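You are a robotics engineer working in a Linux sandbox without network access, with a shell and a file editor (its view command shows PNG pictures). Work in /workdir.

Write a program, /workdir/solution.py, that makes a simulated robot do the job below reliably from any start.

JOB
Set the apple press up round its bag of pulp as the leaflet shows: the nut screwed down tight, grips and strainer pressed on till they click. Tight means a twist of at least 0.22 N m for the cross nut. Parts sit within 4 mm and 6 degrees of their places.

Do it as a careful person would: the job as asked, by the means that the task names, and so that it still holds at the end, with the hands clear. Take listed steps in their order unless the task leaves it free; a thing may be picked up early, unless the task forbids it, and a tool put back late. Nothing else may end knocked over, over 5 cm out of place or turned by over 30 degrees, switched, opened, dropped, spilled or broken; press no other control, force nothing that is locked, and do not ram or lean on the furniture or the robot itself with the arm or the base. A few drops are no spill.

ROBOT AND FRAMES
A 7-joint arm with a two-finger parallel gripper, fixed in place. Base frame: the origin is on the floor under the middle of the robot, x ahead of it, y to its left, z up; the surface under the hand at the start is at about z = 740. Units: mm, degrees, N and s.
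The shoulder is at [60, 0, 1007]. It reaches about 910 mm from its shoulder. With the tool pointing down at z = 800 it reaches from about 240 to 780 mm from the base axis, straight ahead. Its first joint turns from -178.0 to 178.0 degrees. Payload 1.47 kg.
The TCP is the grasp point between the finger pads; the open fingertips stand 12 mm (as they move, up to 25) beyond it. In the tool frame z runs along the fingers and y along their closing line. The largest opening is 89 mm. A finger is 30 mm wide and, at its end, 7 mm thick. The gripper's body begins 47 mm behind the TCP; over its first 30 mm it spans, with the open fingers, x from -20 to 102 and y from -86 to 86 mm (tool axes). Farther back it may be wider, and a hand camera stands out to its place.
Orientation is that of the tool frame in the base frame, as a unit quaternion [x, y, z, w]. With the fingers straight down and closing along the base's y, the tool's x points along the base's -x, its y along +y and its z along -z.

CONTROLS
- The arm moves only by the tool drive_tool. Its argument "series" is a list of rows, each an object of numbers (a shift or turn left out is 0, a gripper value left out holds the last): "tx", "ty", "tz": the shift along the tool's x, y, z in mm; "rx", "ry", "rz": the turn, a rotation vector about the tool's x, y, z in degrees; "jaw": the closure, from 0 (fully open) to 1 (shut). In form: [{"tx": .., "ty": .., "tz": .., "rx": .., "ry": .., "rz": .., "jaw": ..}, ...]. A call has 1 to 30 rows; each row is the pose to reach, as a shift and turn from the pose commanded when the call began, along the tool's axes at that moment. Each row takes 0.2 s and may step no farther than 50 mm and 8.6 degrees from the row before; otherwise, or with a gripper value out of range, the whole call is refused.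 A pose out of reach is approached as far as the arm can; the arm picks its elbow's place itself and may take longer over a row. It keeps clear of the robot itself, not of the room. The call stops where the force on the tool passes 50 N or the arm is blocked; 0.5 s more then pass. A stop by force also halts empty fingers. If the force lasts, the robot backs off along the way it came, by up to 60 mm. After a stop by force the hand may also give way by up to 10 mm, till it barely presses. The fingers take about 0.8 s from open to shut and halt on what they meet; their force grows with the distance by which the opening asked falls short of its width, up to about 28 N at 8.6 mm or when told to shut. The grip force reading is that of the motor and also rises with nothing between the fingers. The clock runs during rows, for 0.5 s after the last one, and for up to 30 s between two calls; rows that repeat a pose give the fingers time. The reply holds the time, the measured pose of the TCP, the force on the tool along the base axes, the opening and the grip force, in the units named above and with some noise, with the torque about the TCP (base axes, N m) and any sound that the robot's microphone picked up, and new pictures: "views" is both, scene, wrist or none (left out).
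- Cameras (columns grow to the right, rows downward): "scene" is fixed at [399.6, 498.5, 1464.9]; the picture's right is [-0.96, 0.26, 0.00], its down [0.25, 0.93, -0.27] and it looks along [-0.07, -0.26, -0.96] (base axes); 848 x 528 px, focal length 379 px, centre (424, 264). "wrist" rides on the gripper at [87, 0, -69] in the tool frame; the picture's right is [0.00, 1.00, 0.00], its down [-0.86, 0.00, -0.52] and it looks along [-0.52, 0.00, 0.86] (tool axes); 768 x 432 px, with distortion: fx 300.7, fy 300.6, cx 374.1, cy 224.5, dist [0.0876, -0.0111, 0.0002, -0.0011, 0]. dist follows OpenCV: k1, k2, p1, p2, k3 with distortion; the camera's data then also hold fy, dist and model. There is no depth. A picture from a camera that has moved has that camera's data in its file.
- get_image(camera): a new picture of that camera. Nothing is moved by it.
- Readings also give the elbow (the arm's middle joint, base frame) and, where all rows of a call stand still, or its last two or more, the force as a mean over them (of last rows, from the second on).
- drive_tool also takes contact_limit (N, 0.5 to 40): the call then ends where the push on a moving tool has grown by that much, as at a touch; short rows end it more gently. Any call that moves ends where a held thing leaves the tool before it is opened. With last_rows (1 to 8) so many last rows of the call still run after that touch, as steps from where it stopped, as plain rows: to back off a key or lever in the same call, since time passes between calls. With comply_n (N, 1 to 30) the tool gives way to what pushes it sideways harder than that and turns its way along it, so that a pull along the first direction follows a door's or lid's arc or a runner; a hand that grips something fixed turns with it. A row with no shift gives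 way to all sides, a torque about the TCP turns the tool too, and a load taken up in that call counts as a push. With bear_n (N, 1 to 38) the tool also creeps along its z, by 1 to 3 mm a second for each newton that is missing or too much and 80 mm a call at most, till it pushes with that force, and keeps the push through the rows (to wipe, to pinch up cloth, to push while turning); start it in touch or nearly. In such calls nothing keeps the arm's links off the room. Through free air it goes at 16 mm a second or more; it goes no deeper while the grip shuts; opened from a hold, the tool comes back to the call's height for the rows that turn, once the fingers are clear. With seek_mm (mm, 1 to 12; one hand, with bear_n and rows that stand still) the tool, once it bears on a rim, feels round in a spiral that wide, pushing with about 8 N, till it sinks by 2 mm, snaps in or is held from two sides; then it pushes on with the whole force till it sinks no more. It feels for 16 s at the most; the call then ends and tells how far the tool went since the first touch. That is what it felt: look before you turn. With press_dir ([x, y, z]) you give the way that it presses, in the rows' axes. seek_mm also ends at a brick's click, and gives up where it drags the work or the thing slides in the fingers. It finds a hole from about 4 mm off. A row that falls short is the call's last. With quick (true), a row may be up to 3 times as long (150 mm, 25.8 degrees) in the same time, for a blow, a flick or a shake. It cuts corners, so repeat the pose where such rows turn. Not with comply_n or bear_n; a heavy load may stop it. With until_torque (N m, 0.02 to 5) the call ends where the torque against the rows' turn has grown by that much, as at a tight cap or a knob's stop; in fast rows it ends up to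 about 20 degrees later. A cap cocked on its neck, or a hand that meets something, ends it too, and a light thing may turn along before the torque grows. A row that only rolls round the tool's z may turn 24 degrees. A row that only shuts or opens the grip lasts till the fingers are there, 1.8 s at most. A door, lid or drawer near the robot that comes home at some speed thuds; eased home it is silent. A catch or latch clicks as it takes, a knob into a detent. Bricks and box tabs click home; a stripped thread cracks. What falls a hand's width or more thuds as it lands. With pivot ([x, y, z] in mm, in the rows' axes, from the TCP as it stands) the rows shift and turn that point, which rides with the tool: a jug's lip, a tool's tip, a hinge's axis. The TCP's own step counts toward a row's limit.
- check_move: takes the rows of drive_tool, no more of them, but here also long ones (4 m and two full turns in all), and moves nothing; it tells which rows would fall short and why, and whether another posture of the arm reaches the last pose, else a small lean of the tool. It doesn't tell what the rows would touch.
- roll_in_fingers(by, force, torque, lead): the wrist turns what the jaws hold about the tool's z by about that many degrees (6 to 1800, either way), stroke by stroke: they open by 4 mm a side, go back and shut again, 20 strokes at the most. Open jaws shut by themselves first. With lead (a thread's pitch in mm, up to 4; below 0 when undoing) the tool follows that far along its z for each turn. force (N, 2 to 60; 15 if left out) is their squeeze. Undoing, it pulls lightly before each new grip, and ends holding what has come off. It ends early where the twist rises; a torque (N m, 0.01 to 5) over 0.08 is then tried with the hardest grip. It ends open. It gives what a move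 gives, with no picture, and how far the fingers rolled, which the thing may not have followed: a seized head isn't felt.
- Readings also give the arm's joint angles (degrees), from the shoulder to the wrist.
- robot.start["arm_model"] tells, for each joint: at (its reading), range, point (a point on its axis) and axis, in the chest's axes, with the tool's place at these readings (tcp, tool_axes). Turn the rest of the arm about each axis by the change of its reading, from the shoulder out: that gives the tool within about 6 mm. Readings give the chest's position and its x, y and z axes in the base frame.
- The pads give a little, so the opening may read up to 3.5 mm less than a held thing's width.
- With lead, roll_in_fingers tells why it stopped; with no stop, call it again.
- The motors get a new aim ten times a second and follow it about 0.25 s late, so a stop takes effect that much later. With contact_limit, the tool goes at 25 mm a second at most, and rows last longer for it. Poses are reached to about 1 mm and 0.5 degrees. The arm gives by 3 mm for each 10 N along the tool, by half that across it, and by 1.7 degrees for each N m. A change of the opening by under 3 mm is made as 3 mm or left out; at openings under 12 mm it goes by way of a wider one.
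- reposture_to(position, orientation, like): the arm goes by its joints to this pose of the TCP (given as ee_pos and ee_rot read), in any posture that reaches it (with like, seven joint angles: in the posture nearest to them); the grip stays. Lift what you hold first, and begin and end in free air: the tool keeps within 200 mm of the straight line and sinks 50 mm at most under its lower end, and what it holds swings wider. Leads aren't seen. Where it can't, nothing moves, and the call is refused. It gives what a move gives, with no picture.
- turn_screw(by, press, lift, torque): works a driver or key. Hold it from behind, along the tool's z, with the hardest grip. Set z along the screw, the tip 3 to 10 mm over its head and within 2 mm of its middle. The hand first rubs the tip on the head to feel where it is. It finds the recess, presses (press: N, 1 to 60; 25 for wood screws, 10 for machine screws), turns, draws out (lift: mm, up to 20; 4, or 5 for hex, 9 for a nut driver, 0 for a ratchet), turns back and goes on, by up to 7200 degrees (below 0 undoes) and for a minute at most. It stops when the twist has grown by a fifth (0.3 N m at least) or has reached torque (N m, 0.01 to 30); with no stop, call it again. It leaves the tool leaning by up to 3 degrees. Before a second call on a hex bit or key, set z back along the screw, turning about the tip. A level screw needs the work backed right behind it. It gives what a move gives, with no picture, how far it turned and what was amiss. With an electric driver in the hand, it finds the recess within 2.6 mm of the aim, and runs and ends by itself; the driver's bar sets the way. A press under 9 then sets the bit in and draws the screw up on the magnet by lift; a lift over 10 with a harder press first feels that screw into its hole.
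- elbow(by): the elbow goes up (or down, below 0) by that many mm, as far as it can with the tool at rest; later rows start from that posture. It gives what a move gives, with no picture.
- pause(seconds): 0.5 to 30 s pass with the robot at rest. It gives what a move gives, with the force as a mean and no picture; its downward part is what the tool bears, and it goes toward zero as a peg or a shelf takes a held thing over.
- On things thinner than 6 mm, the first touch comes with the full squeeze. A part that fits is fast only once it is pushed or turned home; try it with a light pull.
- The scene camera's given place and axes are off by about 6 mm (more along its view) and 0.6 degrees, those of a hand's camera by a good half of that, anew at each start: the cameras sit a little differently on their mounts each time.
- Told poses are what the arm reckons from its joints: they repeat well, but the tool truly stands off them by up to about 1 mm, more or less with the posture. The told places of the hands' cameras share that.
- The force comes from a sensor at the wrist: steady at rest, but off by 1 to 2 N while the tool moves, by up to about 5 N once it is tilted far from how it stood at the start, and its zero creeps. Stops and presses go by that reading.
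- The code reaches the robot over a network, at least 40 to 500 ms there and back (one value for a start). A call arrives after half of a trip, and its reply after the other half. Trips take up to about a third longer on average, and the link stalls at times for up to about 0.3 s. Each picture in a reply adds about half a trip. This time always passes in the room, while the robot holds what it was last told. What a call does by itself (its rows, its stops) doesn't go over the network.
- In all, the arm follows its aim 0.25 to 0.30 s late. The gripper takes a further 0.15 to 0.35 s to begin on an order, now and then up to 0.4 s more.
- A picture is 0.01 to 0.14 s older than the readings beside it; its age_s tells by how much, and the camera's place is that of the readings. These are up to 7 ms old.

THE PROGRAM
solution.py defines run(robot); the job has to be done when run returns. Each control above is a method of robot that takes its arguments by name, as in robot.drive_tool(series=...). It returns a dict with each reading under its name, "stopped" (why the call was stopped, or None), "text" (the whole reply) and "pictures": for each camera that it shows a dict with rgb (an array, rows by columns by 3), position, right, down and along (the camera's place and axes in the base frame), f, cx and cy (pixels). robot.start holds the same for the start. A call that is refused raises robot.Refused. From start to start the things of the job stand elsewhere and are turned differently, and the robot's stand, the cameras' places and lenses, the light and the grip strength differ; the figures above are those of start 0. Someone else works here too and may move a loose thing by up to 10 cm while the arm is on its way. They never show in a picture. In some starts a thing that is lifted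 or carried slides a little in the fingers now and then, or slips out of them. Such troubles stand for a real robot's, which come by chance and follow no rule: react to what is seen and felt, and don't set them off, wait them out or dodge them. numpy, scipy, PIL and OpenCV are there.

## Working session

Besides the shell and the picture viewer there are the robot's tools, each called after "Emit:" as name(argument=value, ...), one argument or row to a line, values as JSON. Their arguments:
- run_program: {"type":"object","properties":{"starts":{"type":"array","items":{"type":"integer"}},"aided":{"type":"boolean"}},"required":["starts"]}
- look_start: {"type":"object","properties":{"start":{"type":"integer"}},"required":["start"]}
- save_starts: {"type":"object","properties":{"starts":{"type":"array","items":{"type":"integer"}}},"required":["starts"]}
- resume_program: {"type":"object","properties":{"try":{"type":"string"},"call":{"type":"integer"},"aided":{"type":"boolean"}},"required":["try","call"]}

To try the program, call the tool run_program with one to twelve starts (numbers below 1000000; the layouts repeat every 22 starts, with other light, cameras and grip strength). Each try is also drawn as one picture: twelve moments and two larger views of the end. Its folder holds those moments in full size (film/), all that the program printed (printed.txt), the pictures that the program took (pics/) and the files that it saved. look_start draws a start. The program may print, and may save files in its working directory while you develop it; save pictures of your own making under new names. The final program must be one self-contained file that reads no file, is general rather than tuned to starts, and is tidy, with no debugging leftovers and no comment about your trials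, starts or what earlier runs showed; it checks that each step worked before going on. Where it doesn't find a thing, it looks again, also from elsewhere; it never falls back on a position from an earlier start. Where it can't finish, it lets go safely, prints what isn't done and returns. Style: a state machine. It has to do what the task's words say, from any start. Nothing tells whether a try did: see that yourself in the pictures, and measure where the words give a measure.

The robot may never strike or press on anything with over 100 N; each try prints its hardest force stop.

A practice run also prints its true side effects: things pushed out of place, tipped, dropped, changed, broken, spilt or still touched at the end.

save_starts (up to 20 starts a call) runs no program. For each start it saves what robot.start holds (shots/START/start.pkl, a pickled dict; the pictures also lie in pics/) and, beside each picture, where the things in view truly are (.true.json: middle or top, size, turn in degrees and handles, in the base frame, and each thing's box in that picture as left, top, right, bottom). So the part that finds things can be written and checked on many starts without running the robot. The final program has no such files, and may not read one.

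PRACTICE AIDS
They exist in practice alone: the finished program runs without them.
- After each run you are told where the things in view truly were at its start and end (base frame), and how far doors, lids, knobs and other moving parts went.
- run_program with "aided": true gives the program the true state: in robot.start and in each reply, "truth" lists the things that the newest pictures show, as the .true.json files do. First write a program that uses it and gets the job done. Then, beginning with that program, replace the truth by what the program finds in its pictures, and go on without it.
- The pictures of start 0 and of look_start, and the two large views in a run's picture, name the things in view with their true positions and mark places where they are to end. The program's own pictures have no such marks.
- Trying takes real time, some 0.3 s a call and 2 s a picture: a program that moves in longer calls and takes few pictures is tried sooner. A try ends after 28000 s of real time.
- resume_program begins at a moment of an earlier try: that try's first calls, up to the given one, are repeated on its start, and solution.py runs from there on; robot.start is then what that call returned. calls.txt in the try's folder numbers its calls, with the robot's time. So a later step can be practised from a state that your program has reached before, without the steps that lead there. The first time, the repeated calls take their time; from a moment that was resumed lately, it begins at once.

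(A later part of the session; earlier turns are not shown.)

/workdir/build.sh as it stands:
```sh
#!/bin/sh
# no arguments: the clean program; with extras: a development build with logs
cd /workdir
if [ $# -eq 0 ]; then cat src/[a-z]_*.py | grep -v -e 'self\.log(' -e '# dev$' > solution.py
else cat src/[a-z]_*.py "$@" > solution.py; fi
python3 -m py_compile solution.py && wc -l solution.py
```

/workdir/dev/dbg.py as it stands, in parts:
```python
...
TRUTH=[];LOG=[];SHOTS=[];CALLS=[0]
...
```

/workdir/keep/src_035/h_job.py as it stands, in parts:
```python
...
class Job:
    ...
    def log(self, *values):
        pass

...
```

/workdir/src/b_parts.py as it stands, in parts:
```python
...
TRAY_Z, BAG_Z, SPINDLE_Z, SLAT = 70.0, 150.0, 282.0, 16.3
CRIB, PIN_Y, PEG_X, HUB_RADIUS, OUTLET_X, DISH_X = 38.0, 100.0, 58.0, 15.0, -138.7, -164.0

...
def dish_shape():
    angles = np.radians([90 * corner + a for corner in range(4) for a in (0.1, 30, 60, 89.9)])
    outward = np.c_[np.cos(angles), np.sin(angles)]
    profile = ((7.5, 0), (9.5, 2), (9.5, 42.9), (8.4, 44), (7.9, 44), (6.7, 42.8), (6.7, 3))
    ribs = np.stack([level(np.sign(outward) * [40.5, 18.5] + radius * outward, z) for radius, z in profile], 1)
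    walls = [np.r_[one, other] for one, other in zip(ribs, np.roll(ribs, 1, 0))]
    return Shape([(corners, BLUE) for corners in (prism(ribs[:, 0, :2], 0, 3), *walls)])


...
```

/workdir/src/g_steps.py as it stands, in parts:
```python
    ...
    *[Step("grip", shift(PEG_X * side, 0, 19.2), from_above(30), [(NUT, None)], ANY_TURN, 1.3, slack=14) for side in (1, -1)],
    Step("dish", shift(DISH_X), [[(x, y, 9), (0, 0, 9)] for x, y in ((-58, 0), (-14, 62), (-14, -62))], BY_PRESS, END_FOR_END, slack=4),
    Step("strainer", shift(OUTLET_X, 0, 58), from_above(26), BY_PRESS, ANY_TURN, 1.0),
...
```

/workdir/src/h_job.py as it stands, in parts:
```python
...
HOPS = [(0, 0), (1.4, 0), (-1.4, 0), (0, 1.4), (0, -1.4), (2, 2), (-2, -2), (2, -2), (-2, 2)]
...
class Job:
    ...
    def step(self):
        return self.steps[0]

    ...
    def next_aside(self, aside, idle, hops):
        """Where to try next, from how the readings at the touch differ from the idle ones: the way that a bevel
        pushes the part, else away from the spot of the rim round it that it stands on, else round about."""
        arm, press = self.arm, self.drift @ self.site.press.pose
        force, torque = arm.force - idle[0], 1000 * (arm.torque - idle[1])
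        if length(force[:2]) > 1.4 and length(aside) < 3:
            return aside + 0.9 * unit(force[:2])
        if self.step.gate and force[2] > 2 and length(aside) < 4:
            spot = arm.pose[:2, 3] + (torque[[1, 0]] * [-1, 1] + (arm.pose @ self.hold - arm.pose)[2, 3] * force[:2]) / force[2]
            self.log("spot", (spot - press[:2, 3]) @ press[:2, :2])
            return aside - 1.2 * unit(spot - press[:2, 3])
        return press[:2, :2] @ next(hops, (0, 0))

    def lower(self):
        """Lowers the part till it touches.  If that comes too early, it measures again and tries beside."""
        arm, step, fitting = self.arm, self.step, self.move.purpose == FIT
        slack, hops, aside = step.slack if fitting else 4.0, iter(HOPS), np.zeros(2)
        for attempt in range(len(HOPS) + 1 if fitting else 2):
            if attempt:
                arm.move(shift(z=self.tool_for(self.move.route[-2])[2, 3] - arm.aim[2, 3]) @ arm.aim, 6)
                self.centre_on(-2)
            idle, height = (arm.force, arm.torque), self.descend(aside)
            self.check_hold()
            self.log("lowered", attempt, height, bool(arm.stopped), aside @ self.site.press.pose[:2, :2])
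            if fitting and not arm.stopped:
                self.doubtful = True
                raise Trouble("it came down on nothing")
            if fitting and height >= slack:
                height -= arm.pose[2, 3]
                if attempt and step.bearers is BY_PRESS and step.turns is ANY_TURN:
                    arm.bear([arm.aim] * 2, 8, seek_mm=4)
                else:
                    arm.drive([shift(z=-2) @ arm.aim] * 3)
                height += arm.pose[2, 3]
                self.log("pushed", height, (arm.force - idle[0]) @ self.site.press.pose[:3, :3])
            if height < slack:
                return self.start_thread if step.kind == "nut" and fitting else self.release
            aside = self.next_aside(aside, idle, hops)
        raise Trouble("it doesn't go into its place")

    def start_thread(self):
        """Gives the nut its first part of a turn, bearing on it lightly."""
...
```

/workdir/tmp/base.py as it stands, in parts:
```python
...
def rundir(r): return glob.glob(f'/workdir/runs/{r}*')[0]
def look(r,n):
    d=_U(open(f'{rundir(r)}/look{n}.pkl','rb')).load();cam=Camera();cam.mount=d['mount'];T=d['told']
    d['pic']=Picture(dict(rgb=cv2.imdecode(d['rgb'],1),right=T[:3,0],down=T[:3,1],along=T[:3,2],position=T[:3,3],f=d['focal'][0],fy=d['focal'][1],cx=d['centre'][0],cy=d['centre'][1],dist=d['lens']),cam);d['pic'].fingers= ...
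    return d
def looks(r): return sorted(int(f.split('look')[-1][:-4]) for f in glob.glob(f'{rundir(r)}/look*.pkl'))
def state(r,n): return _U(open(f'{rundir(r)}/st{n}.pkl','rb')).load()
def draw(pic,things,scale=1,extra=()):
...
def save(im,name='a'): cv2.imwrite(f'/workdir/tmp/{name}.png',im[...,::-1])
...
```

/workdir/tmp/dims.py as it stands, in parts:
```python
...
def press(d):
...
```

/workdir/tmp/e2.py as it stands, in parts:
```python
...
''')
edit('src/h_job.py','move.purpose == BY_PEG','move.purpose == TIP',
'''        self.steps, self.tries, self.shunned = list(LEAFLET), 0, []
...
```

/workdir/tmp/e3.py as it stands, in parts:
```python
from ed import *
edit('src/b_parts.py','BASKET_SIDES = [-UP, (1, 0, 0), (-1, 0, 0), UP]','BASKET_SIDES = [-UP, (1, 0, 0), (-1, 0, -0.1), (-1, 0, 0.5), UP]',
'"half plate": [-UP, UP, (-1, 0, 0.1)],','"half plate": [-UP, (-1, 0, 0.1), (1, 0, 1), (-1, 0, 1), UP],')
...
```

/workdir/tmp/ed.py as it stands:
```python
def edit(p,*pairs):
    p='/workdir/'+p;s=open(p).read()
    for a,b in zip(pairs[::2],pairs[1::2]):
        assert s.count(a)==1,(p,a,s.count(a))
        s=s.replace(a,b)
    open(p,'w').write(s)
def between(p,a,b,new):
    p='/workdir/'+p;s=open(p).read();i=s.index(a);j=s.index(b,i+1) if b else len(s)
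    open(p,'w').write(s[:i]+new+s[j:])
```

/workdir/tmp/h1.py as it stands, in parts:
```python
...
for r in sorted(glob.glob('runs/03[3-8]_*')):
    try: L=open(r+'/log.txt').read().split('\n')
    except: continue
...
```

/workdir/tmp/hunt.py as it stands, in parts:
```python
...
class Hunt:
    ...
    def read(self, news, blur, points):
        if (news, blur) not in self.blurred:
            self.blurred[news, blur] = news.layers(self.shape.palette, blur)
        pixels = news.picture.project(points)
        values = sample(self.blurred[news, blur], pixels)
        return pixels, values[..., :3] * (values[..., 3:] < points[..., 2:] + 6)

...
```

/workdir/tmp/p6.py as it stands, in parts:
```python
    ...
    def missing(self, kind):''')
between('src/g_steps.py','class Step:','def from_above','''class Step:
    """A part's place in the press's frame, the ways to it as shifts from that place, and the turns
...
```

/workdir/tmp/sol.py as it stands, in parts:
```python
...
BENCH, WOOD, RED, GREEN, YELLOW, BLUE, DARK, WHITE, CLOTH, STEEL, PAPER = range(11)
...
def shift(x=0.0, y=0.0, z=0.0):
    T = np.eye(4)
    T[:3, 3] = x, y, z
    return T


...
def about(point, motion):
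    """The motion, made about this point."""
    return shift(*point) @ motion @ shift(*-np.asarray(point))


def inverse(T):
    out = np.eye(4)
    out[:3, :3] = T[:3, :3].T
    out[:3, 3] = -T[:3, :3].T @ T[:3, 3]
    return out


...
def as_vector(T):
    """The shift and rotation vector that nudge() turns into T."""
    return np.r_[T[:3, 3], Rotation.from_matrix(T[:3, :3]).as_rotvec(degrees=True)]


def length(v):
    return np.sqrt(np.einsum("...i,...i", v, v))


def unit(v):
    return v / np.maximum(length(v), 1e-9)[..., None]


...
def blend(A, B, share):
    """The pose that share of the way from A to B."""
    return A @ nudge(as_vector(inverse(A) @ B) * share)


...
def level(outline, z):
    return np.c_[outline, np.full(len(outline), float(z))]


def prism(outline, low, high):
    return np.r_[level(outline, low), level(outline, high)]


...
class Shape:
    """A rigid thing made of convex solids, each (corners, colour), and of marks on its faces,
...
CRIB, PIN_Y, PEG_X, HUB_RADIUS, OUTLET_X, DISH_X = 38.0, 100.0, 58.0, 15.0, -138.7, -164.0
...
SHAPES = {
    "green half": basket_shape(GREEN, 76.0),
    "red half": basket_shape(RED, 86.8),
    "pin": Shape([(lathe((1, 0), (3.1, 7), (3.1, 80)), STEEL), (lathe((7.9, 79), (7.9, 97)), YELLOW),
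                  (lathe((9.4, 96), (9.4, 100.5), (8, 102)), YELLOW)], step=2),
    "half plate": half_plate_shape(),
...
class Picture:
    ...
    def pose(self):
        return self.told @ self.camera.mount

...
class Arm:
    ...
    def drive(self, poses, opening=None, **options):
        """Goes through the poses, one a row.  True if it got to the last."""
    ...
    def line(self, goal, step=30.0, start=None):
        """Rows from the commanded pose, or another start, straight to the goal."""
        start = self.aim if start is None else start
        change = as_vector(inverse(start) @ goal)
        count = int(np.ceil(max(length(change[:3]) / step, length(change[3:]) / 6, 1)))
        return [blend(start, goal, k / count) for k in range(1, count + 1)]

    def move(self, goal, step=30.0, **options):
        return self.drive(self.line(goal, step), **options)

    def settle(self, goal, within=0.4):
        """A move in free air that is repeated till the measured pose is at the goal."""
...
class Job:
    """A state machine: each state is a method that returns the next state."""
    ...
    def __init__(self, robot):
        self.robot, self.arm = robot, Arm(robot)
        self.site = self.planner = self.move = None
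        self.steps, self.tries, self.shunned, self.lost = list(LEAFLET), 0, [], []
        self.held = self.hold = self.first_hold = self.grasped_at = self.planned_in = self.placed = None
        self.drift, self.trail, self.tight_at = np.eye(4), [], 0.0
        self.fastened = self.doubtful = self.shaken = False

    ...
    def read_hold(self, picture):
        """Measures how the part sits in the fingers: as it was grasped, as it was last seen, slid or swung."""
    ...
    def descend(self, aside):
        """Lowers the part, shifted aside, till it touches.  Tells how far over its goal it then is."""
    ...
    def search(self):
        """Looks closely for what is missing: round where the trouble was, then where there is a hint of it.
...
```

View /workdir/tmp/a.png

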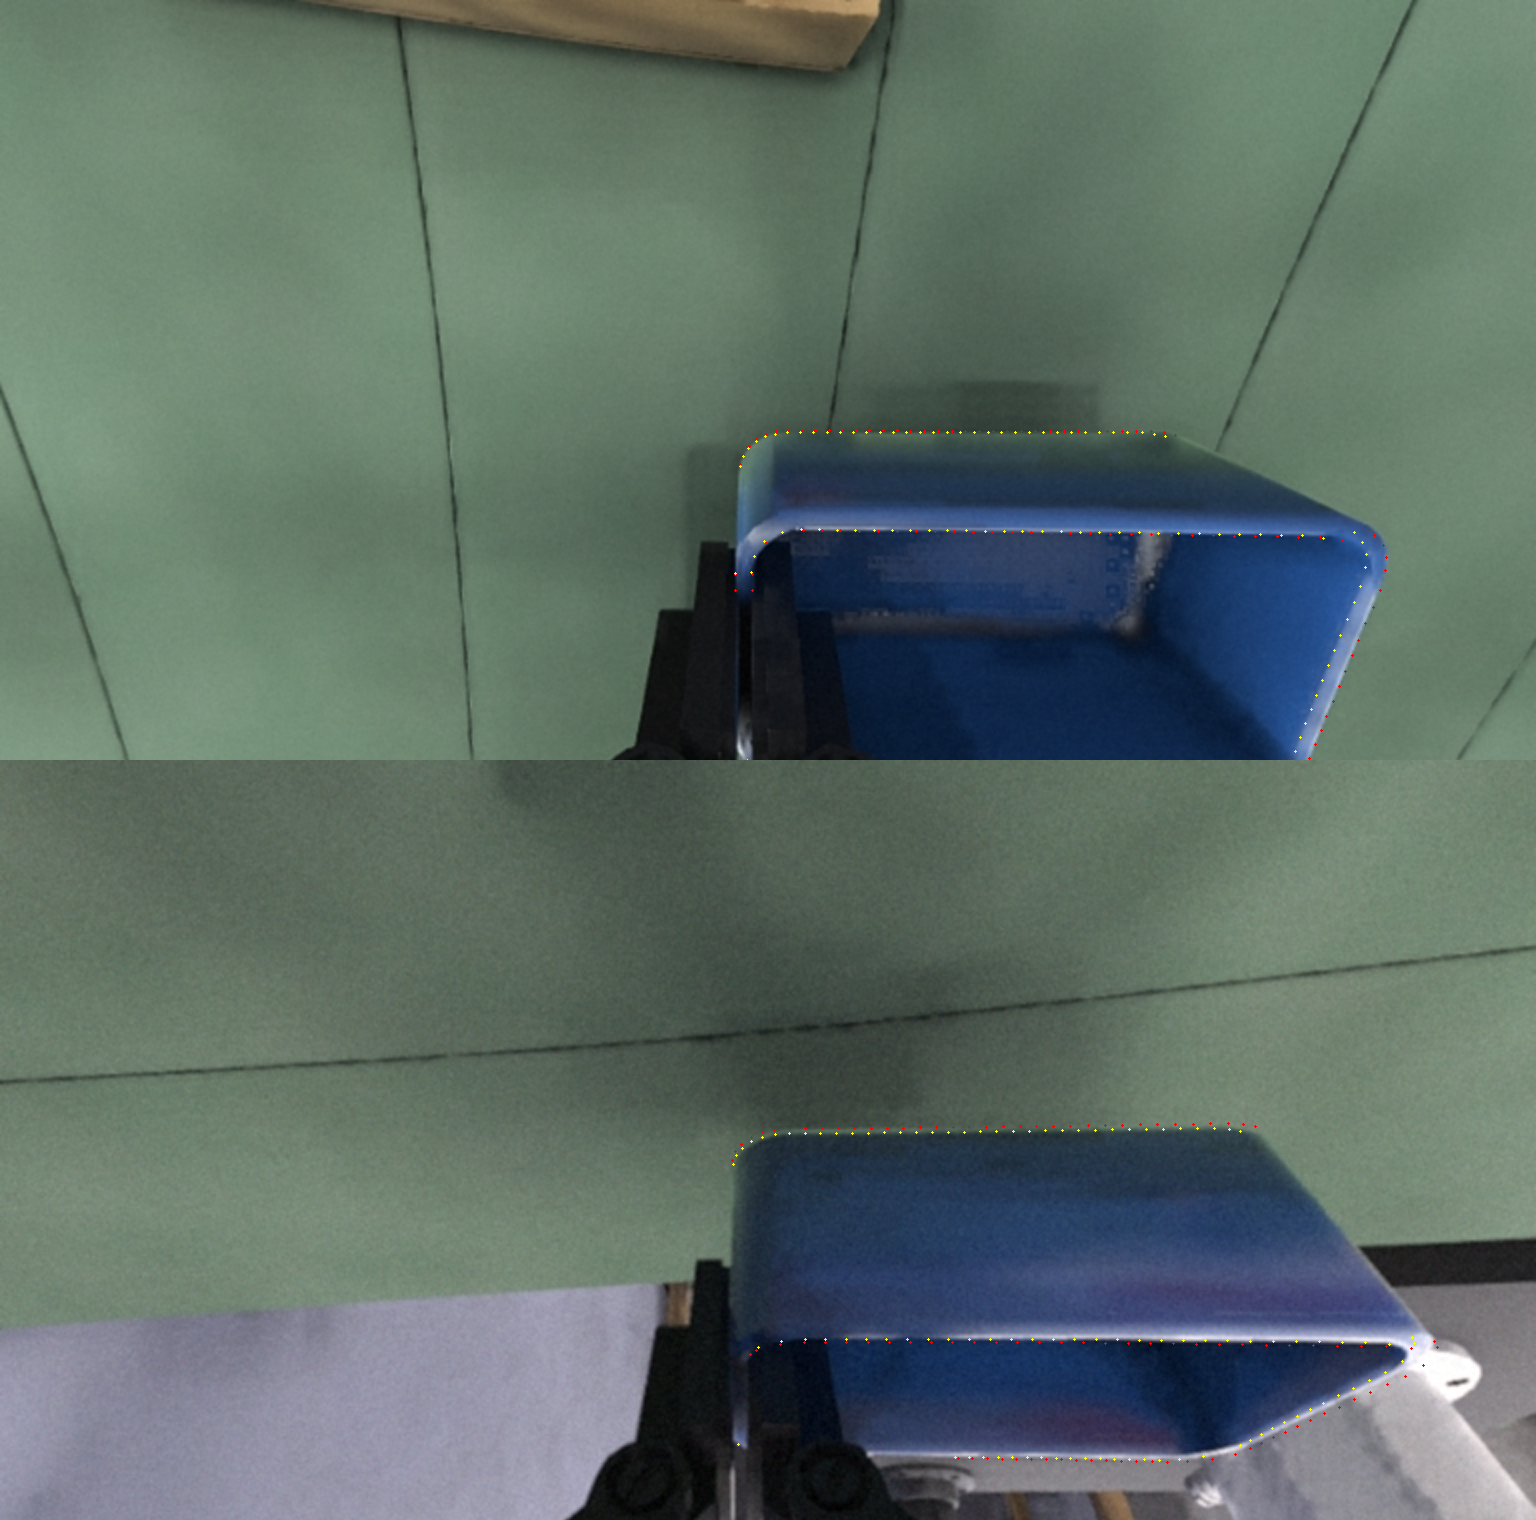

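```bash
cd /workdir/tmp; cat > td3.py <<'E'
from base import *
import re
from types import SimpleNamespace as NS
def dish(v):
    angles = np.radians([90 * corner + a for corner in range(4) for a in (0.1, 30, 60, 89.9)])
    outward = np.c_[np.cos(angles), np.sin(angles)]
    profile = ((7.5, 0), (9.5, 2), (9.5, 42.9), (8.4, 44), (7.9, 44), (6.7, 42.8), (6.7, 3))
    ribs = np.stack([level(np.sign(outward) * [40.5, 18.5] + radius * outward, z) for radius, z in profile], 1)
    walls = [np.r_[one, other] for one, other in zip(ribs, np.roll(ribs, 1, 0))]
    corners=[c.reshape(-1,3) for c in ribs[:,:3].reshape(4,4,3,3)] if v&1 else []
    marks=[]
    if v&2:
        for k in range(16):
            j=(k+1)%16;n=unit(np.r_[-(outward[k]+outward[j])/2,0.3])
            marks.append((np.array([ribs[k,5],ribs[j,5]])+0.05*n,n))
    return Shape([(c, BLUE) for c in (prism(ribs[:, 0, :2], 0, 3), *walls,*corners)],marks)
cases=[]
for d in sorted(glob.glob('/workdir/runs/03[58]_*')+glob.glob('/workdir/runs/041_*')):
    t=open(d+'/log.txt').read()
    i=t.find('plan dish')
    if i<0: continue
    m=re.search(r'\ncarry #(\d+)',t[i:]);l=re.search(r'\nline_up #(\d+)',t[i:])
    if m: cases.append((os.path.basename(d),int(m[1]),int(l[1])+1))
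V=list(map(int,sys.argv[1:]));res={v:[] for v in V}
for r,n,n2 in cases:
    s=state(r,n)['d'];out=f'{r} '
    for k in (n,n2):
      d=look(r,k);pic=d['pic']
      if not d['held'] or d['held'].kind!='dish': continue
      for v in V:
        job=Job.__new__(Job);job.arm=NS(pose=d['tool']);job.site=d['site'];job.drift=d['drift'];job.move=d['move'];job.held=d['held']
        job.held.shape=SHAPES['dish']=dish(v);job.first_hold=job.hold=s['first_hold'];L=[]
        job.log=lambda *a:L.append(a)
        try: job.read_hold(pic)
        except Trouble: pass
        x=L[0][3];res[v].append(np.r_[x,L[0][1]]);out+=f'| {L[0][1]:.2f} {x[0]:5.1f}{x[2]:5.1f}{x[4]:5.1f} '
      out+=' ||'
    print(out,flush=True)
for v in V:
    a=np.array(res[v]);print(v,'median',np.median(a,0),'mad',np.median(np.abs(a),0),'p90',np.percentile(np.abs(a),90,0))
E
OMP_NUM_THREADS=1 python3 td3.py 0 1 2 3
```

```text
035_start114 | 0.81  -1.6  2.5 -0.6 | 0.68  -1.5  2.4 -0.6 | 0.74  -1.1  1.5 -1.2 | 0.68  -1.1  1.6 -1.2  ||| 0.80  -0.1  1.3  0.1 | 0.73  -0.2  1.3  0.0 | 0.61  -0.7  0.9 -1.6 | 0.55   0.5 -0.1 -1.1  ||
035_start115 | 0.80  -1.0  0.2 -0.2 | 0.76  -0.2 -0.4  0.1 | 0.69  -0.9 -0.4 -0.9 | 0.66  -0.9 -0.4 -0.9  ||| 0.11  -0.0  0.0 20.0 | 0.08  -0.0  0.0 20.0 | 0.11  -0.0  0.0 20.0 | 0.09  -2.9 11.3  1.3  ||
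035_start117 | 0.79   0.6 -0.0  0.1 | 0.78   0.6 -0.1  0.1 | 0.70   0.3 -0.7 -1.2 | 0.66   0.9 -1.1 -1.0  ||| 0.83   0.1  0.8  0.5 | 0.80   0.1  0.8  0.5 | 0.78   0.5  0.2  0.1 | 0.77   0.4  0.1  0.1  ||
035_start118 | 0.84   0.1  0.1 -0.4 | 0.83   0.1  0.0 -0.4 | 0.77   0.2 -0.0 -0.4 | 0.78   0.2 -0.1 -0.4  ||| 0.87   0.4 -0.1 -0.4 | 0.84   0.3 -0.1 -0.4 | 0.84   0.4 -0.2 -0.4 | 0.82   0.5 -0.3 -0.5  ||
035_start119 | 0.76  -1.4 -0.6 -0.4 | 0.70  -0.6 -0.7  0.7 | 0.62  -0.2 -0.9  0.8 | 0.60  -0.6 -0.6  0.8  ||| 0.01  -0.0 -0.0 -0.0 | 0.01  -0.0 -0.0 -0.0 | 0.01  -0.0 -0.0 -0.0 | 0.01  -0.0 -0.0 -0.0  ||
035_start120 | 0.79  -1.3  0.6 -0.3 | 0.73  -1.4  0.6 -0.3 | 0.66  -0.5 -0.8 -1.2 | 0.64  -1.4  0.8 -0.3  ||| 0.12  -7.7  9.5  0.8 | 0.10  -5.0  7.0  1.6 | 0.12   0.1  1.0  2.1 | 0.10   1.0  0.7  1.2  ||
035_start121 | 0.84  -1.6  1.9 -1.0 | 0.69  -0.7  1.1 -0.7 | 0.77  -1.3  1.1 -1.8 | 0.71  -1.2  0.8 -1.8  ||| 0.84  -0.5  0.9 -0.8 | 0.78  -0.5  0.9 -0.7 | 0.72  -0.3  0.3 -1.2 | 0.70  -0.3  0.3 -1.2  ||
035_start123 | 0.85  -0.9  0.6 -0.4 | 0.72  -0.7  0.4 -0.2 | 0.71  -0.2 -0.7 -1.0 | 0.69  -0.2 -0.6 -1.0  ||| 0.75  -0.5  3.3  0.2 | 0.76  -0.5  3.3  0.2 | 0.64   1.0  0.5 -1.1 | 0.67   0.9  0.5 -1.0  ||
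038_start124 | 0.75  -0.6  0.1 -0.8 | 0.72  -0.7  0.3 -0.6 | 0.72   0.1 -1.2 -1.4 | 0.67   0.1 -1.2 -1.4  ||| 0.82  -0.2  0.4  0.2 | 0.79  -0.2  0.4  0.2 | 0.74   0.2 -0.3 -0.2 | 0.74   0.2 -0.3 -0.2  ||
038_start125 | 0.81  -0.4 -0.1 -0.4 | 0.82  -0.4 -0.2 -0.3 | 0.72  -0.4 -0.1 -0.3 | 0.74  -0.3 -0.2 -0.3  ||| 0.83  -0.4 -0.2 -0.1 | 0.80  -0.4 -0.3 -0.1 | 0.80  -0.3 -0.3 -0.1 | 0.78  -0.4 -0.3 -0.1  ||
038_start126 | 0.84  -0.7  0.5 -0.6 | 0.73  -0.7  0.5 -0.6 | 0.66  -0.1 -0.5 -1.2 | 0.65  -0.1 -0.6 -1.2  ||| 0.17   2.1 -5.3 -0.2 | 0.13   2.1 -5.3 -0.2 | 0.11   2.1 -5.3 -0.2 | 0.09   2.1 -5.3 -0.2  ||
038_start127 | 0.79   0.3 -0.2  0.6 | 0.73  -0.0  0.0  0.5 | 0.67  -0.5  0.3  0.3 | 0.65  -0.1 -0.0  0.4  ||| 0.79   0.2 -0.2  0.5 | 0.73   0.0 -0.2  0.3 | 0.70  -1.0 -0.5 -1.4 | 0.70  -0.5 -0.8 -1.3  ||
038_start128 | 0.80   0.1 -0.1  0.8 | 0.73  -0.2  0.2  0.8 | 0.68  -0.2  0.5  0.2 | 0.65   0.1  0.3  0.3  ||| 0.85  -1.4  0.6 -0.1 | 0.69  -0.2 -0.3  0.1 | 0.62  -1.3  0.5 -0.1 | 0.54  -0.3 -0.2 -0.0  ||
038_start129 | 0.85  -1.2  0.3 -0.6 | 0.78  -1.2  0.3 -0.6 | 0.71  -0.6 -0.6 -1.2 | 0.72  -0.6 -0.7 -1.1  ||| 0.77   0.2 -0.5  0.1 | 0.77  -0.2  0.3  0.6 | 0.67   0.5 -0.9 -0.0 | 0.64   0.8 -1.6 -0.5  ||
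038_start130 | 0.83  -0.1 -0.0 -1.1 | 0.76  -0.1 -0.1 -1.2 | 0.73  -0.8  0.9 -0.7 | 0.70  -0.7  0.8 -0.7  ||| 0.85  -0.2 -0.1 -1.0 | 0.82  -0.1 -0.2 -1.0 | 0.71  -0.1 -0.2 -1.0 | 0.74   0.0 -0.4 -1.1  ||
038_start131 | 0.83  -1.4  1.2 -0.8 | 0.74  -0.3  0.4 -0.3 | 0.70  -0.6 -0.2 -1.6 | 0.67  -0.6 -0.2 -1.6  ||| 0.86  -0.7  1.2  0.1 | 0.85  -0.7  1.1  0.1 | 0.78  -0.3  0.4 -0.3 | 0.78  -0.3  0.5 -0.3  ||
038_start132 | 0.74  -0.7  1.0 -0.7 | 0.67  -0.5  0.6 -0.5 | 0.68  -0.2  0.3 -1.1 | 0.67  -0.2  0.2 -1.0  ||| 0.82   0.3  0.6  0.1 | 0.79   0.4  0.4  0.2 | 0.68   0.3  0.6  0.1 | 0.68   0.3  0.5  0.2  ||
038_start133 | 0.82  -1.1  0.0 -0.3 | 0.81  -1.1  0.1 -0.3 | 0.74  -1.0 -0.0 -0.3 | 0.73  -1.0 -0.0 -0.3  ||| 0.89  -1.1  0.2 -0.2 | 0.89  -1.1  0.2 -0.2 | 0.80  -1.1  0.2 -0.2 | 0.80  -1.1  0.2 -0.2  ||
041_start134 | 0.71  -1.7  2.1 -0.2 | 0.71  -0.1 -0.2 -0.7 | 0.67  -0.2  0.0 -0.7 | 0.70  -0.2 -0.1 -0.7  ||| 0.81  -0.5  0.4 -0.4 | 0.80  -0.4  0.3 -0.2 | 0.74  -0.4  0.3 -0.3 | 0.75  -0.4  0.2 -0.2  ||
041_start135 | 0.80  -0.9  2.3 -0.5 | 0.65  -0.3  1.6 -0.7 | 0.63   0.3 -0.0 -1.9 | 0.62   0.3  0.0 -1.8  ||| 0.75   0.5  1.0 -0.0 | 0.76  -0.5  2.7  0.6 | 0.66   0.9  0.3 -0.4 | 0.67   0.9  0.2 -0.5  ||
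041_start136 | 0.69   1.0  8.9 -0.4 | 0.62   1.8  7.3 -1.1 | 0.67   2.0  7.0 -1.6 | 0.61   1.8  7.4 -1.3  ||| 0.75   1.6  7.8 -1.1 | 0.70   1.5  8.0 -1.0 | 0.67   2.0  7.1 -1.5 | 0.63   2.0  7.1 -1.5  ||
041_start138 | 0.70  -0.8  0.1 -0.5 | 0.73  -0.9 -0.1 -0.4 | 0.66  -0.9  0.1 -0.4 | 0.67  -0.8 -0.1 -0.4  ||| 0.85  -0.9  0.1 -0.5 | 0.84  -0.9 -0.1 -0.4 | 0.74  -0.9  0.0 -0.5 | 0.77  -0.9 -0.1 -0.4  ||
041_start139 | 0.74   0.1  0.0 -0.1 | 0.73   0.0  0.0 -0.1 | 0.71  -0.3 -0.6 -1.3 | 0.68  -0.1 -0.7 -1.3  ||| 0.75   0.5  3.6 -1.1 | 0.72   0.6  3.3 -1.1 | 0.65   0.5  3.5 -1.1 | 0.65   0.5  3.4 -1.0  ||
041_start140 | 0.80  -0.3  0.0 -0.2 | 0.76  -0.3 -0.0 -0.2 | 0.71  -0.3 -0.0 -0.2 | 0.69  -0.2 -0.1 -0.2  ||| 0.82   0.1  0.1 -0.7 | 0.80   0.1  0.0 -0.8 | 0.79   0.1  0.1 -0.7 | 0.78   0.1  0.1 -0.8  ||
041_start141 | 0.85  -1.7  1.8 -0.7 | 0.71  -1.9  2.2 -0.4 | 0.71  -1.4  1.0 -1.3 | 0.68  -1.4  0.9 -1.3  ||| 0.78  -0.2  0.6 -0.3 | 0.74  -0.2  0.4 -0.2 | 0.72   0.2 -0.4 -0.9 | 0.65   0.1 -0.1 -0.7  ||
041_start142 | 0.81  -0.9  1.5 -0.7 | 0.73  -1.0  1.6 -0.7 | 0.67  -0.2  0.2 -1.4 | 0.65  -0.2  0.3 -1.3  ||| 0.83  -1.0  1.6 -0.7 | 0.79   0.4  0.3 -0.3 | 0.76  -1.0  1.5 -0.8 | 0.69   1.0 -0.8 -1.0  ||
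041_start143 | 0.76  -0.9  4.0 -1.2 | 0.68  -0.5  3.3 -1.7 | 0.63  -0.8  3.9 -1.3 | 0.54   0.7  0.4  0.1  ||| 0.79   0.6  2.8 -0.9 | 0.73   0.7  2.5 -0.9 | 0.63   0.6  2.8 -0.9 | 0.60   0.7  2.5 -0.9  ||
0 median [-0.42  0.12  0.44 -0.05 -0.36 -0.12  0.8 ] mad [0.62 0.18 0.57 0.13 0.43 0.2  0.8 ] p90 [1.58 0.33 3.48 0.43 1.   0.37 0.85]
1 median [-0.25  0.23  0.3   0.   -0.28 -0.16  0.73] mad [0.45 0.29 0.39 0.11 0.42 0.21 0.73] p90 [1.47 0.43 3.31 0.28 1.03 0.43 0.82]
2 median [-0.22  0.1   0.06 -0.02 -0.73 -0.12  0.7 ] mad [0.44 0.18 0.43 0.13 0.89 0.16 0.7 ] p90 [1.22 0.28 2.4  0.46 1.58 0.35 0.78]
3 median [-0.11  0.14 -0.01 -0.02 -0.68 -0.09  0.67] mad [0.53 0.2  0.36 0.13 0.77 0.18 0.67] p90 [1.33 0.42 2.24 0.41 1.34 0.45 0.77]
```

```bash
cd /workdir; cat > dev/x.py <<'E'
RESUME=('/workdir/runs/041_start134/st680.pkl','lower')
def _lower(self):
    arm=self.arm;P=self.drift@self.site.press.pose
    def rep(n):
        self.log(n,as_vector(inverse(P@shift(DISH_X))@arm.pose@self.hold)[:3].round(2).tolist(),'aim',as_vector(inverse(P@shift(DISH_X))@arm.aim@self.hold)[:3].round(2).tolist(),'F',(arm.force-idle[0])@P[:3,:3],'T',(arm.torque-idle[1])@P[:3,:3],str(arm.stopped)[:20],self.robot.clock)
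    def tr():
        arm.look();self.log([ (t['centre'],t['yaw'],t['tilt']) for t in TRUTH if 'dish' in t['name']])
    top=arm.aim
    for aside in ((-1,1),(-1,-2),(-1,-4.5),(-1,-1.5),(-1,-2.5),(-1,-2),(2,-2)):
        arm.settle(top)
        idle=(arm.force,arm.torque)
        h=self.descend(np.array(aside,float));rep(f'DOWN {aside}')
        arm.drive([shift(z=-2) @ arm.aim] * 3);rep('push');tr()
        start=shift(z=1.5+(arm.pose-arm.aim)[2,3])@arm.aim
        for way in ((0,1,0),(0,-1,0)):
            goal=shift(*P[:3,:3]@way*3.3)@start
            arm.drive([start]+arm.line(goal,1,start)+[goal]*2);rep(f'probe {way}')
        arm.drive([start]*3);rep('back')
        tr()
        arm.move(shift(z=top[2,3]-arm.aim[2,3])@arm.aim,3)
    return None
Job.lower=_lower
E
./build.sh dev/dbg.py dev/x.py
```

```text
2687 solution.py
```

Emit:
resume_program(
  try="041_start134",
  call=680,
  aided=true,
)

```text
start 134: the program ran to its end; ended at 1535 s after 72 calls; force stops 0; side effects: press dish is still touched; picture: runs/044_start134/film.png
truly, at the start (base frame, mm): half plate middle [474.0, -255.0, 758.0], turned -78.0 degrees; half plate middle [593.0, -278.0, 758.0], turned -78.0 degrees; press block middle [263.0, -519.0, 752.0], turned 81.0 degrees; press block middle [327.0, -103.0, 752.0], turned 121.0 degrees; press block middle [341.0, -239.0, 752.0], turned -80.0 degrees; press block middle [336.0, -361.0, 752.0], turned -2.0 degrees; press block middle [365.0, -424.0, 752.0], turned 178.0 degrees; press block middle [402.0, -568.0, 752.0], turned -70.0 degrees; thrust plate middle [524.0, -461.0, 753.0], turned 129.0 degrees; blue juice dish middle [614.0, 263.0, 762.0], turned 95.0 degrees; green basket half middle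 [690.0, 107.0, 792.0], turned -167.0 degrees; red basket half middle [393.0, 182.0, 792.0], turned 142.0 degrees; basket pin middle [499.0, 383.0, 795.0], turned -90.0 degrees; basket pin middle [554.0, 383.0, 795.0], turned -90.0 degrees; cross nut middle [335.0, 379.0, 755.0], turned 37.0 degrees; outlet strainer middle [445.0, 383.0, 791.0], turned -90.0 degrees
truly, at the end (base frame, mm): half plate middle [573.0, -52.0, 908.0], turned -89.0 degrees; half plate middle [498.0, -54.0, 908.0], turned 91.0 degrees; press block middle [536.0, -92.0, 962.0], turned -179.0 degrees; press block middle [534.0, -16.0, 962.0], turned -178.0 degrees; press block middle [573.0, -53.0, 946.0], turned -89.0 degrees; press block middle [536.0, -91.0, 930.0], turned 1.0 degrees; press block middle [497.0, -55.0, 946.0], turned -89.0 degrees; press block middle [535.0, -15.0, 930.0], turned 1.0 degrees; thrust plate middle [535.0, -52.0, 987.0], turned 167.0 degrees; blue juice dish middle [372.0, -52.0, 772.0], turned 90.0 degrees; green basket half middle [573.0, -52.0, 862.0], turned -90.0 degrees; red basket half middle [497.0, -53.0, 862.0], turned 90.0 degrees; basket pin middle [536.0, -152.0, 868.0], turned 135.0 degrees; cross nut middle [535.0, -52.0, 1020.0], turned -40.0 degrees; outlet strainer middle [445.0, 383.0, 791.0], turned -90.0 degrees; yellow grip middle [579.0, -90.0, 1042.0], turned -146.0 degrees
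```

```bash
cd /workdir; grep -v '^      look' runs/044_start134/log.txt | cut -c1-200
```

```text
lower #680 t0 w4
   DOWN (-1, 1) [-0.24, 0.89, 4.03] aim [-1.0, 1.0, 3.96] F [2.5 0.1 0.7] T [0.05 -0.09 0.07] stopped in row 9: th 1437.90
   push [-0.24, 0.93, 4.02] aim [-1.0, 1.0, 1.96] F [0.7 -1.8 5.6] T [0.08 -0.03 0.07] None 1439.10
   [([371.0, -50.0, 768.0], 90.0, 0)]
   probe (0, 1, 0) [-0.71, 4.32, 5.65] aim [-1.0, 4.3, 5.46] F [2.5 0.1 -0.6] T [0.02 -0.09 0.08] None 1442.20
   probe (0, -1, 0) [-0.92, -2.18, 4.95] aim [-1.0, -2.3, 5.46] F [2.7 0.3 -0.4] T [-0.03 -0.06 0.08] None 1444.20
   back [-1.01, 1.62, 5.35] aim [-1.0, 1.0, 5.46] F [2.7 -0.0 -0.4] T [0.02 -0.06 0.08] None 1445.40
   [([371.0, -49.0, 769.0], 90.0, 0)]
   DOWN (-1, -2) [-0.32, -1.18, -1.85] aim [-1.0, -2.0, -1.84] F [0.9 -0.1 1.1] T [-0.04 -0.02 -0.02] stopped in row 14: t 1451.70
   push [-0.32, -1.23, -1.85] aim [-1.0, -2.0, -3.84] F [-1.3 1.3 7.4] T [-0.12 0.04 -0.02] None 1453.00
   [([371.0, -52.0, 762.0], 90.0, 0)]
   probe (0, 1, 0) [-0.55, 0.03, -0.39] aim [-1.0, 1.3, -0.34] F [1.0 -2.8 0.5] T [-0.13 0.00 -0.04] None 1456.00
   probe (0, -1, 0) [-0.69, -2.77, -0.6] aim [-1.0, -5.3, -0.34] F [0.9 3.9 0.4] T [0.09 -0.02 0.04] None 1458.00
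   back [-1.02, -1.88, -0.44] aim [-1.0, -2.0, -0.34] F [1.00 -0.10 -0.00] T [-0.03 -0.02 -0.01] None 1459.20
   [([371.0, -52.0, 763.0], 90.0, 0)]
   DOWN (-1, -4.5) [-0.32, -4.88, 4.26] aim [-1.01, -4.5, 4.26] F [2.2 -0.4 0.6] T [-0.02 -0.06 0.02] stopped in row 9: th 1466.00
   push [-0.25, -5.01, 4.32] aim [-1.01, -4.5, 2.26] F [0.2 1.0 6.7] T [-0.10 -0.02 0.01] None 1467.20
   [([371.0, -55.0, 768.0], 90.0, 0)]
   probe (0, 1, 0) [-0.72, -0.88, 5.35] aim [-1.01, -1.2, 5.76] F [2.8 -0.5 -0.5] T [0.01 -0.07 0.03] None 1470.20
   probe (0, -1, 0) [-0.39, -8.04, 5.19] aim [-1.01, -7.8, 5.76] F [1.6 -0.1 -0.4] T [-0.00 -0.06 0.08] None 1472.20
   back [-0.34, -4.41, 5.62] aim [-1.01, -4.5, 5.76] F [2.3 -0.5 -0.4] T [0.02 -0.06 0.04] None 1473.40
   [([371.0, -55.0, 769.0], 90.0, 0)]
   DOWN (-1, -1.5) [-0.41, -1.56, -1.57] aim [-1.0, -1.5, -1.74] F [2.7 0.8 1.1] T [-0.03 -0.09 -0.01] stopped in row 14: t 1480.90
   push [-0.49, -1.77, -1.74] aim [-1.0, -1.5, -3.74] F [0.5 2.1 7.4] T [-0.11 -0.06 -0.02] None 1482.10
   [([371.0, -52.0, 762.0], 90.0, 0)]
   probe (0, 1, 0) [-0.3, -0.26, -0.57] aim [-1.0, 1.8, -0.34] F [0.6 -3.3 0.6] T [-0.18 -0.02 -0.03] None 1485.20
   probe (0, -1, 0) [-0.32, -2.98, -0.16] aim [-1.0, -4.8, -0.34] F [1.6 6.5 2.0] T [0.19 -0.09 0.02] None 1487.20
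   back [-0.29, -2.12, -0.55] aim [-1.0, -1.5, -0.34] F [0.50 0.20 0.70] T [-0.03 -0.08 -0.05] None 1488.30
   [([371.0, -53.0, 763.0], 90.0, 0)]
   DOWN (-1, -2.5) [-0.34, -2.56, -1.78] aim [-1.0, -2.5, -1.84] F [2.9 -0.7 0.5] T [-0.06 -0.07 0.01] stopped in row 14: t 1497.20
   push [-0.34, -2.56, -1.78] aim [-1.0, -2.5, -3.84] F [0.7 0.6 7.0] T [-0.07 -0.03 0.06] None 1498.40
   [([371.0, -53.0, 762.0], 90.0, 0)]
   probe (0, 1, 0) [-0.4, -0.13, -1.03] aim [-1.0, 0.8, -0.44] F [0.8 -2.1 0.1] T [-0.05 -0.06 -0.03] None 1501.50
   probe (0, -1, 0) [-0.43, -3.1, -0.82] aim [-1.0, -5.8, -0.44] F [1.7 7.2 1.4] T [0.29 -0.09 0.07] None 1503.50
   back [-0.28, -3.0, -0.89] aim [-1.0, -2.5, -0.44] F [2.8 0.9 -0.3] T [0.01 -0.10 0.10] None 1504.70
   [([372.0, -54.0, 763.0], 90.0, 0)]
   DOWN (-1, -2) [-0.45, -1.74, -1.89] aim [-1.0, -2.0, -1.94] F [2.5 0.8 1.3] T [0.03 -0.16 0.00] stopped in row 14: t 1512.60
   push [-0.28, -1.83, -1.82] aim [-1.0, -2.0, -3.94] F [0.3 2.3 7.6] T [-0.01 -0.13 0.06] None 1513.80
   [([371.0, -53.0, 762.0], 90.0, 0)]
   probe (0, 1, 0) [-0.26, -0.03, -0.5] aim [-1.0, 1.3, -0.44] F [-0.4 -3.3 1.8] T [-0.04 -0.11 0.00] None 1516.80
   probe (0, -1, 0) [-0.42, -3.09, -0.13] aim [-1.0, -5.3, -0.44] F [1.4 5.6 1.8] T [0.28 -0.14 0.04] None 1518.80
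   back [-0.16, -2.28, -0.5] aim [-1.0, -2.0, -0.44] F [0.10 -0.10 0.80] T [0.06 -0.10 -0.00] None 1520.00
   [([371.0, -53.0, 763.0], 90.0, 0)]
   DOWN (2, -2) [0.05, -1.17, 8.24] aim [0.73, -0.73, 9.0] F [1.8 -0.4 0.3] T [-0.06 -0.10 0.00] stopped in row 3: th 1525.70
   push [-0.25, -1.37, 6.34] aim [0.73, -0.73, 7.0] F [2.6 -0.6 0.1] T [-0.05 -0.12 -0.01] None 1526.90
   [([372.0, -52.0, 770.0], 90.0, 0)]
   probe (0, 1, 0) [-0.54, 2.1, 7.54] aim [0.73, 2.57, 8.06] F [2.7 -0.5 -0.0] T [-0.05 -0.12 -0.01] None 1529.90
   probe (0, -1, 0) [-0.33, -4.54, 6.97] aim [0.73, -4.03, 8.06] F [0.70 -0.50 0.20] T [-0.06 -0.05 -0.01] None 1531.90
   back [-0.25, -1.1, 7.44] aim [0.73, -0.73, 8.06] F [2.2 -0.7 0.2] T [-0.03 -0.12 -0.01] None 1533.10
   [([372.0, -52.0, 771.0], 90.0, 0)]
```

```bash
cd /workdir/tmp; python3 - <<'E'
from ed import *
edit('src/b_parts.py','''    return Shape([(corners, BLUE) for corners in (prism(ribs[:, 0, :2], 0, 3), *walls)])''',
'''    bends = ribs[:, :3].reshape(4, -1, 3)
    return Shape([(corners, BLUE) for corners in (prism(ribs[:, 0, :2], 0, 3), *walls, *bends)])''',
'-138.7, -164.0','-138.7, -164.7')
edit('src/h_job.py',
'''        """Where to try next, from how the readings at the touch differ from the idle ones: the way that a bevel
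        pushes the part, else away from the spot of the rim round it that it stands on, else round about."""
        arm, press = self.arm, self.drift @ self.site.press.pose
        force, torque = arm.force - idle[0], 1000 * (arm.torque - idle[1])
        if length(force[:2]) > 1.4 and length(aside) < 3:
            return aside + 0.9 * unit(force[:2])
        if self.step.gate and force[2] > 2 and length(aside) < 4:
            spot = arm.pose[:2, 3] + (torque[[1, 0]] * [-1, 1] + (arm.pose @ self.hold - arm.pose)[2, 3] * force[:2]) / force[2]
            self.log("spot", (spot - press[:2, 3]) @ press[:2, :2])
            return aside - 1.2 * unit(spot - press[:2, 3])
        return press[:2, :2] @ next(hops, (0, 0))
''','''        """Where to try next, from how the readings at the touch differ from the idle ones: the way that a bevel
        pushes the part, or away from the spot of a rim or rail that it stands on, else round about."""
        arm, press = self.arm, self.drift @ self.site.press.pose
        force, torque = arm.force - idle[0], 1000 * (arm.torque - idle[1])
        moment = torque[[1, 0]] * [-1, 1] + (arm.pose @ self.hold - arm.pose)[2, 3] * force[:2]
        spot = (arm.pose - press)[:2, 3] + moment / max(force[2], 2)
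        self.log("spot", spot @ press[:2, :2], force @ press[:3, :3])
        if self.step.kind == "dish":
            across = spot @ press[:2, 1]
            return aside - press[:2, :2] @ ((0, 1.4 * np.sign(across)) if abs(across) > 12 else (0.7, 0)) * (force[2] > 2)
        if length(force[:2]) > 1.4 and length(aside) < 3:
            return aside + 0.9 * unit(force[:2])
        if self.step.gate and force[2] > 2 and length(aside) < 4:
            return aside - 1.2 * unit(spot)
        return press[:2, :2] @ next(hops, (0, 0))

    def feel_rails(self):
        """Whether the held dish is down between its rails, which then push back from both sides.  It ends midway."""
        arm, across = self.arm, self.site.press.pose[:3, 1]
        start, ends, push = shift(z=1.5 + (arm.pose - arm.aim)[2, 3]) @ arm.aim, [], 0.0
        for side in (1, -1):
            goal = shift(*3.5 * side * across) @ start
            arm.drive([start, *arm.line(goal, 1, start), goal, goal])
            ends.append(arm.pose)
            push -= side * arm.force @ across
        arm.drive([blend(*ends, 0.5)] * 3)
        self.log("rails", push, (ends[0] - ends[1])[:3, 3] @ across)
        return push > 3.5
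''',
'''        slack, hops, aside = step.slack if fitting else 4.0, iter(HOPS), np.zeros(2)
''','''        slack, hops, aside = step.slack if fitting else 4.0, iter(HOPS), np.zeros(2)
        guided = fitting and step.kind == "dish"
''',
'''            if fitting and height >= slack:
''','''            if guided or fitting and height >= slack:
''',
'''            if height < slack:
                return self.start_thread if step.kind == "nut" and fitting else self.release
            aside = self.next_aside(aside, idle, hops)
''','''            aside = self.next_aside(aside, idle, hops)
            if height < slack and (not guided or self.feel_rails()):
                return self.start_thread if step.kind == "nut" and fitting else self.release
''')
edit('src/g_steps.py','END_FOR_END, slack=4)','END_FOR_END, slack=5)')
E
cat > tl.py <<'E'
from base import *
ims=[]
for r,n in (('041_start137',738),('041_start137',735),('041_start137',15),('041_start134',15)):
    L=looks(r);n=min(L,key=lambda k:abs(k-n));d=look(r,n);pic=d['pic']
    site=state(r,sorted(int(f.split('/st')[-1][:-4]) for f in glob.glob(rundir(r)+'/st*[0-9].pkl'))[0])['d']['site']
    ims.append(draw(pic,[],1,site.fixtures[1:]))
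save(np.vstack([np.hstack(ims[:2]),np.hstack(ims[2:])]))
for d in sorted(glob.glob('/workdir/runs/038*')+glob.glob('/workdir/runs/041*')):
    r=os.path.basename(d);site=state(r,sorted(int(f.split('/st')[-1][:-4]) for f in glob.glob(d+'/st*[0-9].pkl'))[0])['d']['site']
    if site.fixtures[1:]:
        c=site.fixtures[1][0].corners;c=c[c[:,2]<1];print(r,c.min(0)[:2],c.max(0)[:2],site.low,site.high)
    else: print(r,'none')
E
OMP_NUM_THREADS=1 python3 tl.py
```

```text
038_start124 [ 140. -541.] [ 401. -148.] [-295. -601.] [404. 599.]
038_start125 [ 146. -493.] [ 371. -142.] [-295. -598.] [404. 599.]
038_start126 [ 131. -592.] [ 401. -163.] [-295. -598.] [404. 599.]
038_start127 [ 167. -430.] [ 392. -178.] [-295. -601.] [404. 599.]
038_start128 [ 176. -511.] [ 398. -169.] [-295. -601.] [401. 596.]
038_start129 [ 179. -487.] [ 401. -154.] [-295. -601.] [404. 599.]
038_start130 [ 146. -565.] [ 401. -142.] [-295. -601.] [404. 596.]
038_start131 [ 149. -535.] [ 401. -148.] [-295. -598.] [404. 596.]
038_start132 [ 155. -517.] [ 401. -157.] [-295. -601.] [404. 599.]
038_start133 [ 164. -502.] [ 404. -160.] [-295. -604.] [407. 599.]
041_start134 [ 167. -502.] [ 401. -157.] [-295. -598.] [404. 596.]
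041_start135 [ 128. -559.] [ 398. -130.] [-295. -598.] [401.   595.04]
041_start136 [ 173. -595.] [ 401. -238.] [-295. -598.] [404. 599.]
041_start137 [ 191. -406.] [ 398. -142.] [-295. -601.] [401. 599.]
041_start138 [ 182. -493.] [ 401. -184.] [-295. -601.] [404. 596.]
041_start139 [ 149. -493.] [ 398. -127.] [-295. -601.] [401. 596.]
041_start140 [ 194. -502.] [ 401. -235.] [-295. -601.] [404. 596.]
041_start141 [ 167. -571.] [ 398. -142.] [-295. -598.] [401. 599.]
041_start142 [ 176. -442.] [ 401. -118.] [-295. -601.] [404. 596.]
041_start143 [ 176. -364.] [398. -43.] [-295. -601.] [401. 599.]
```

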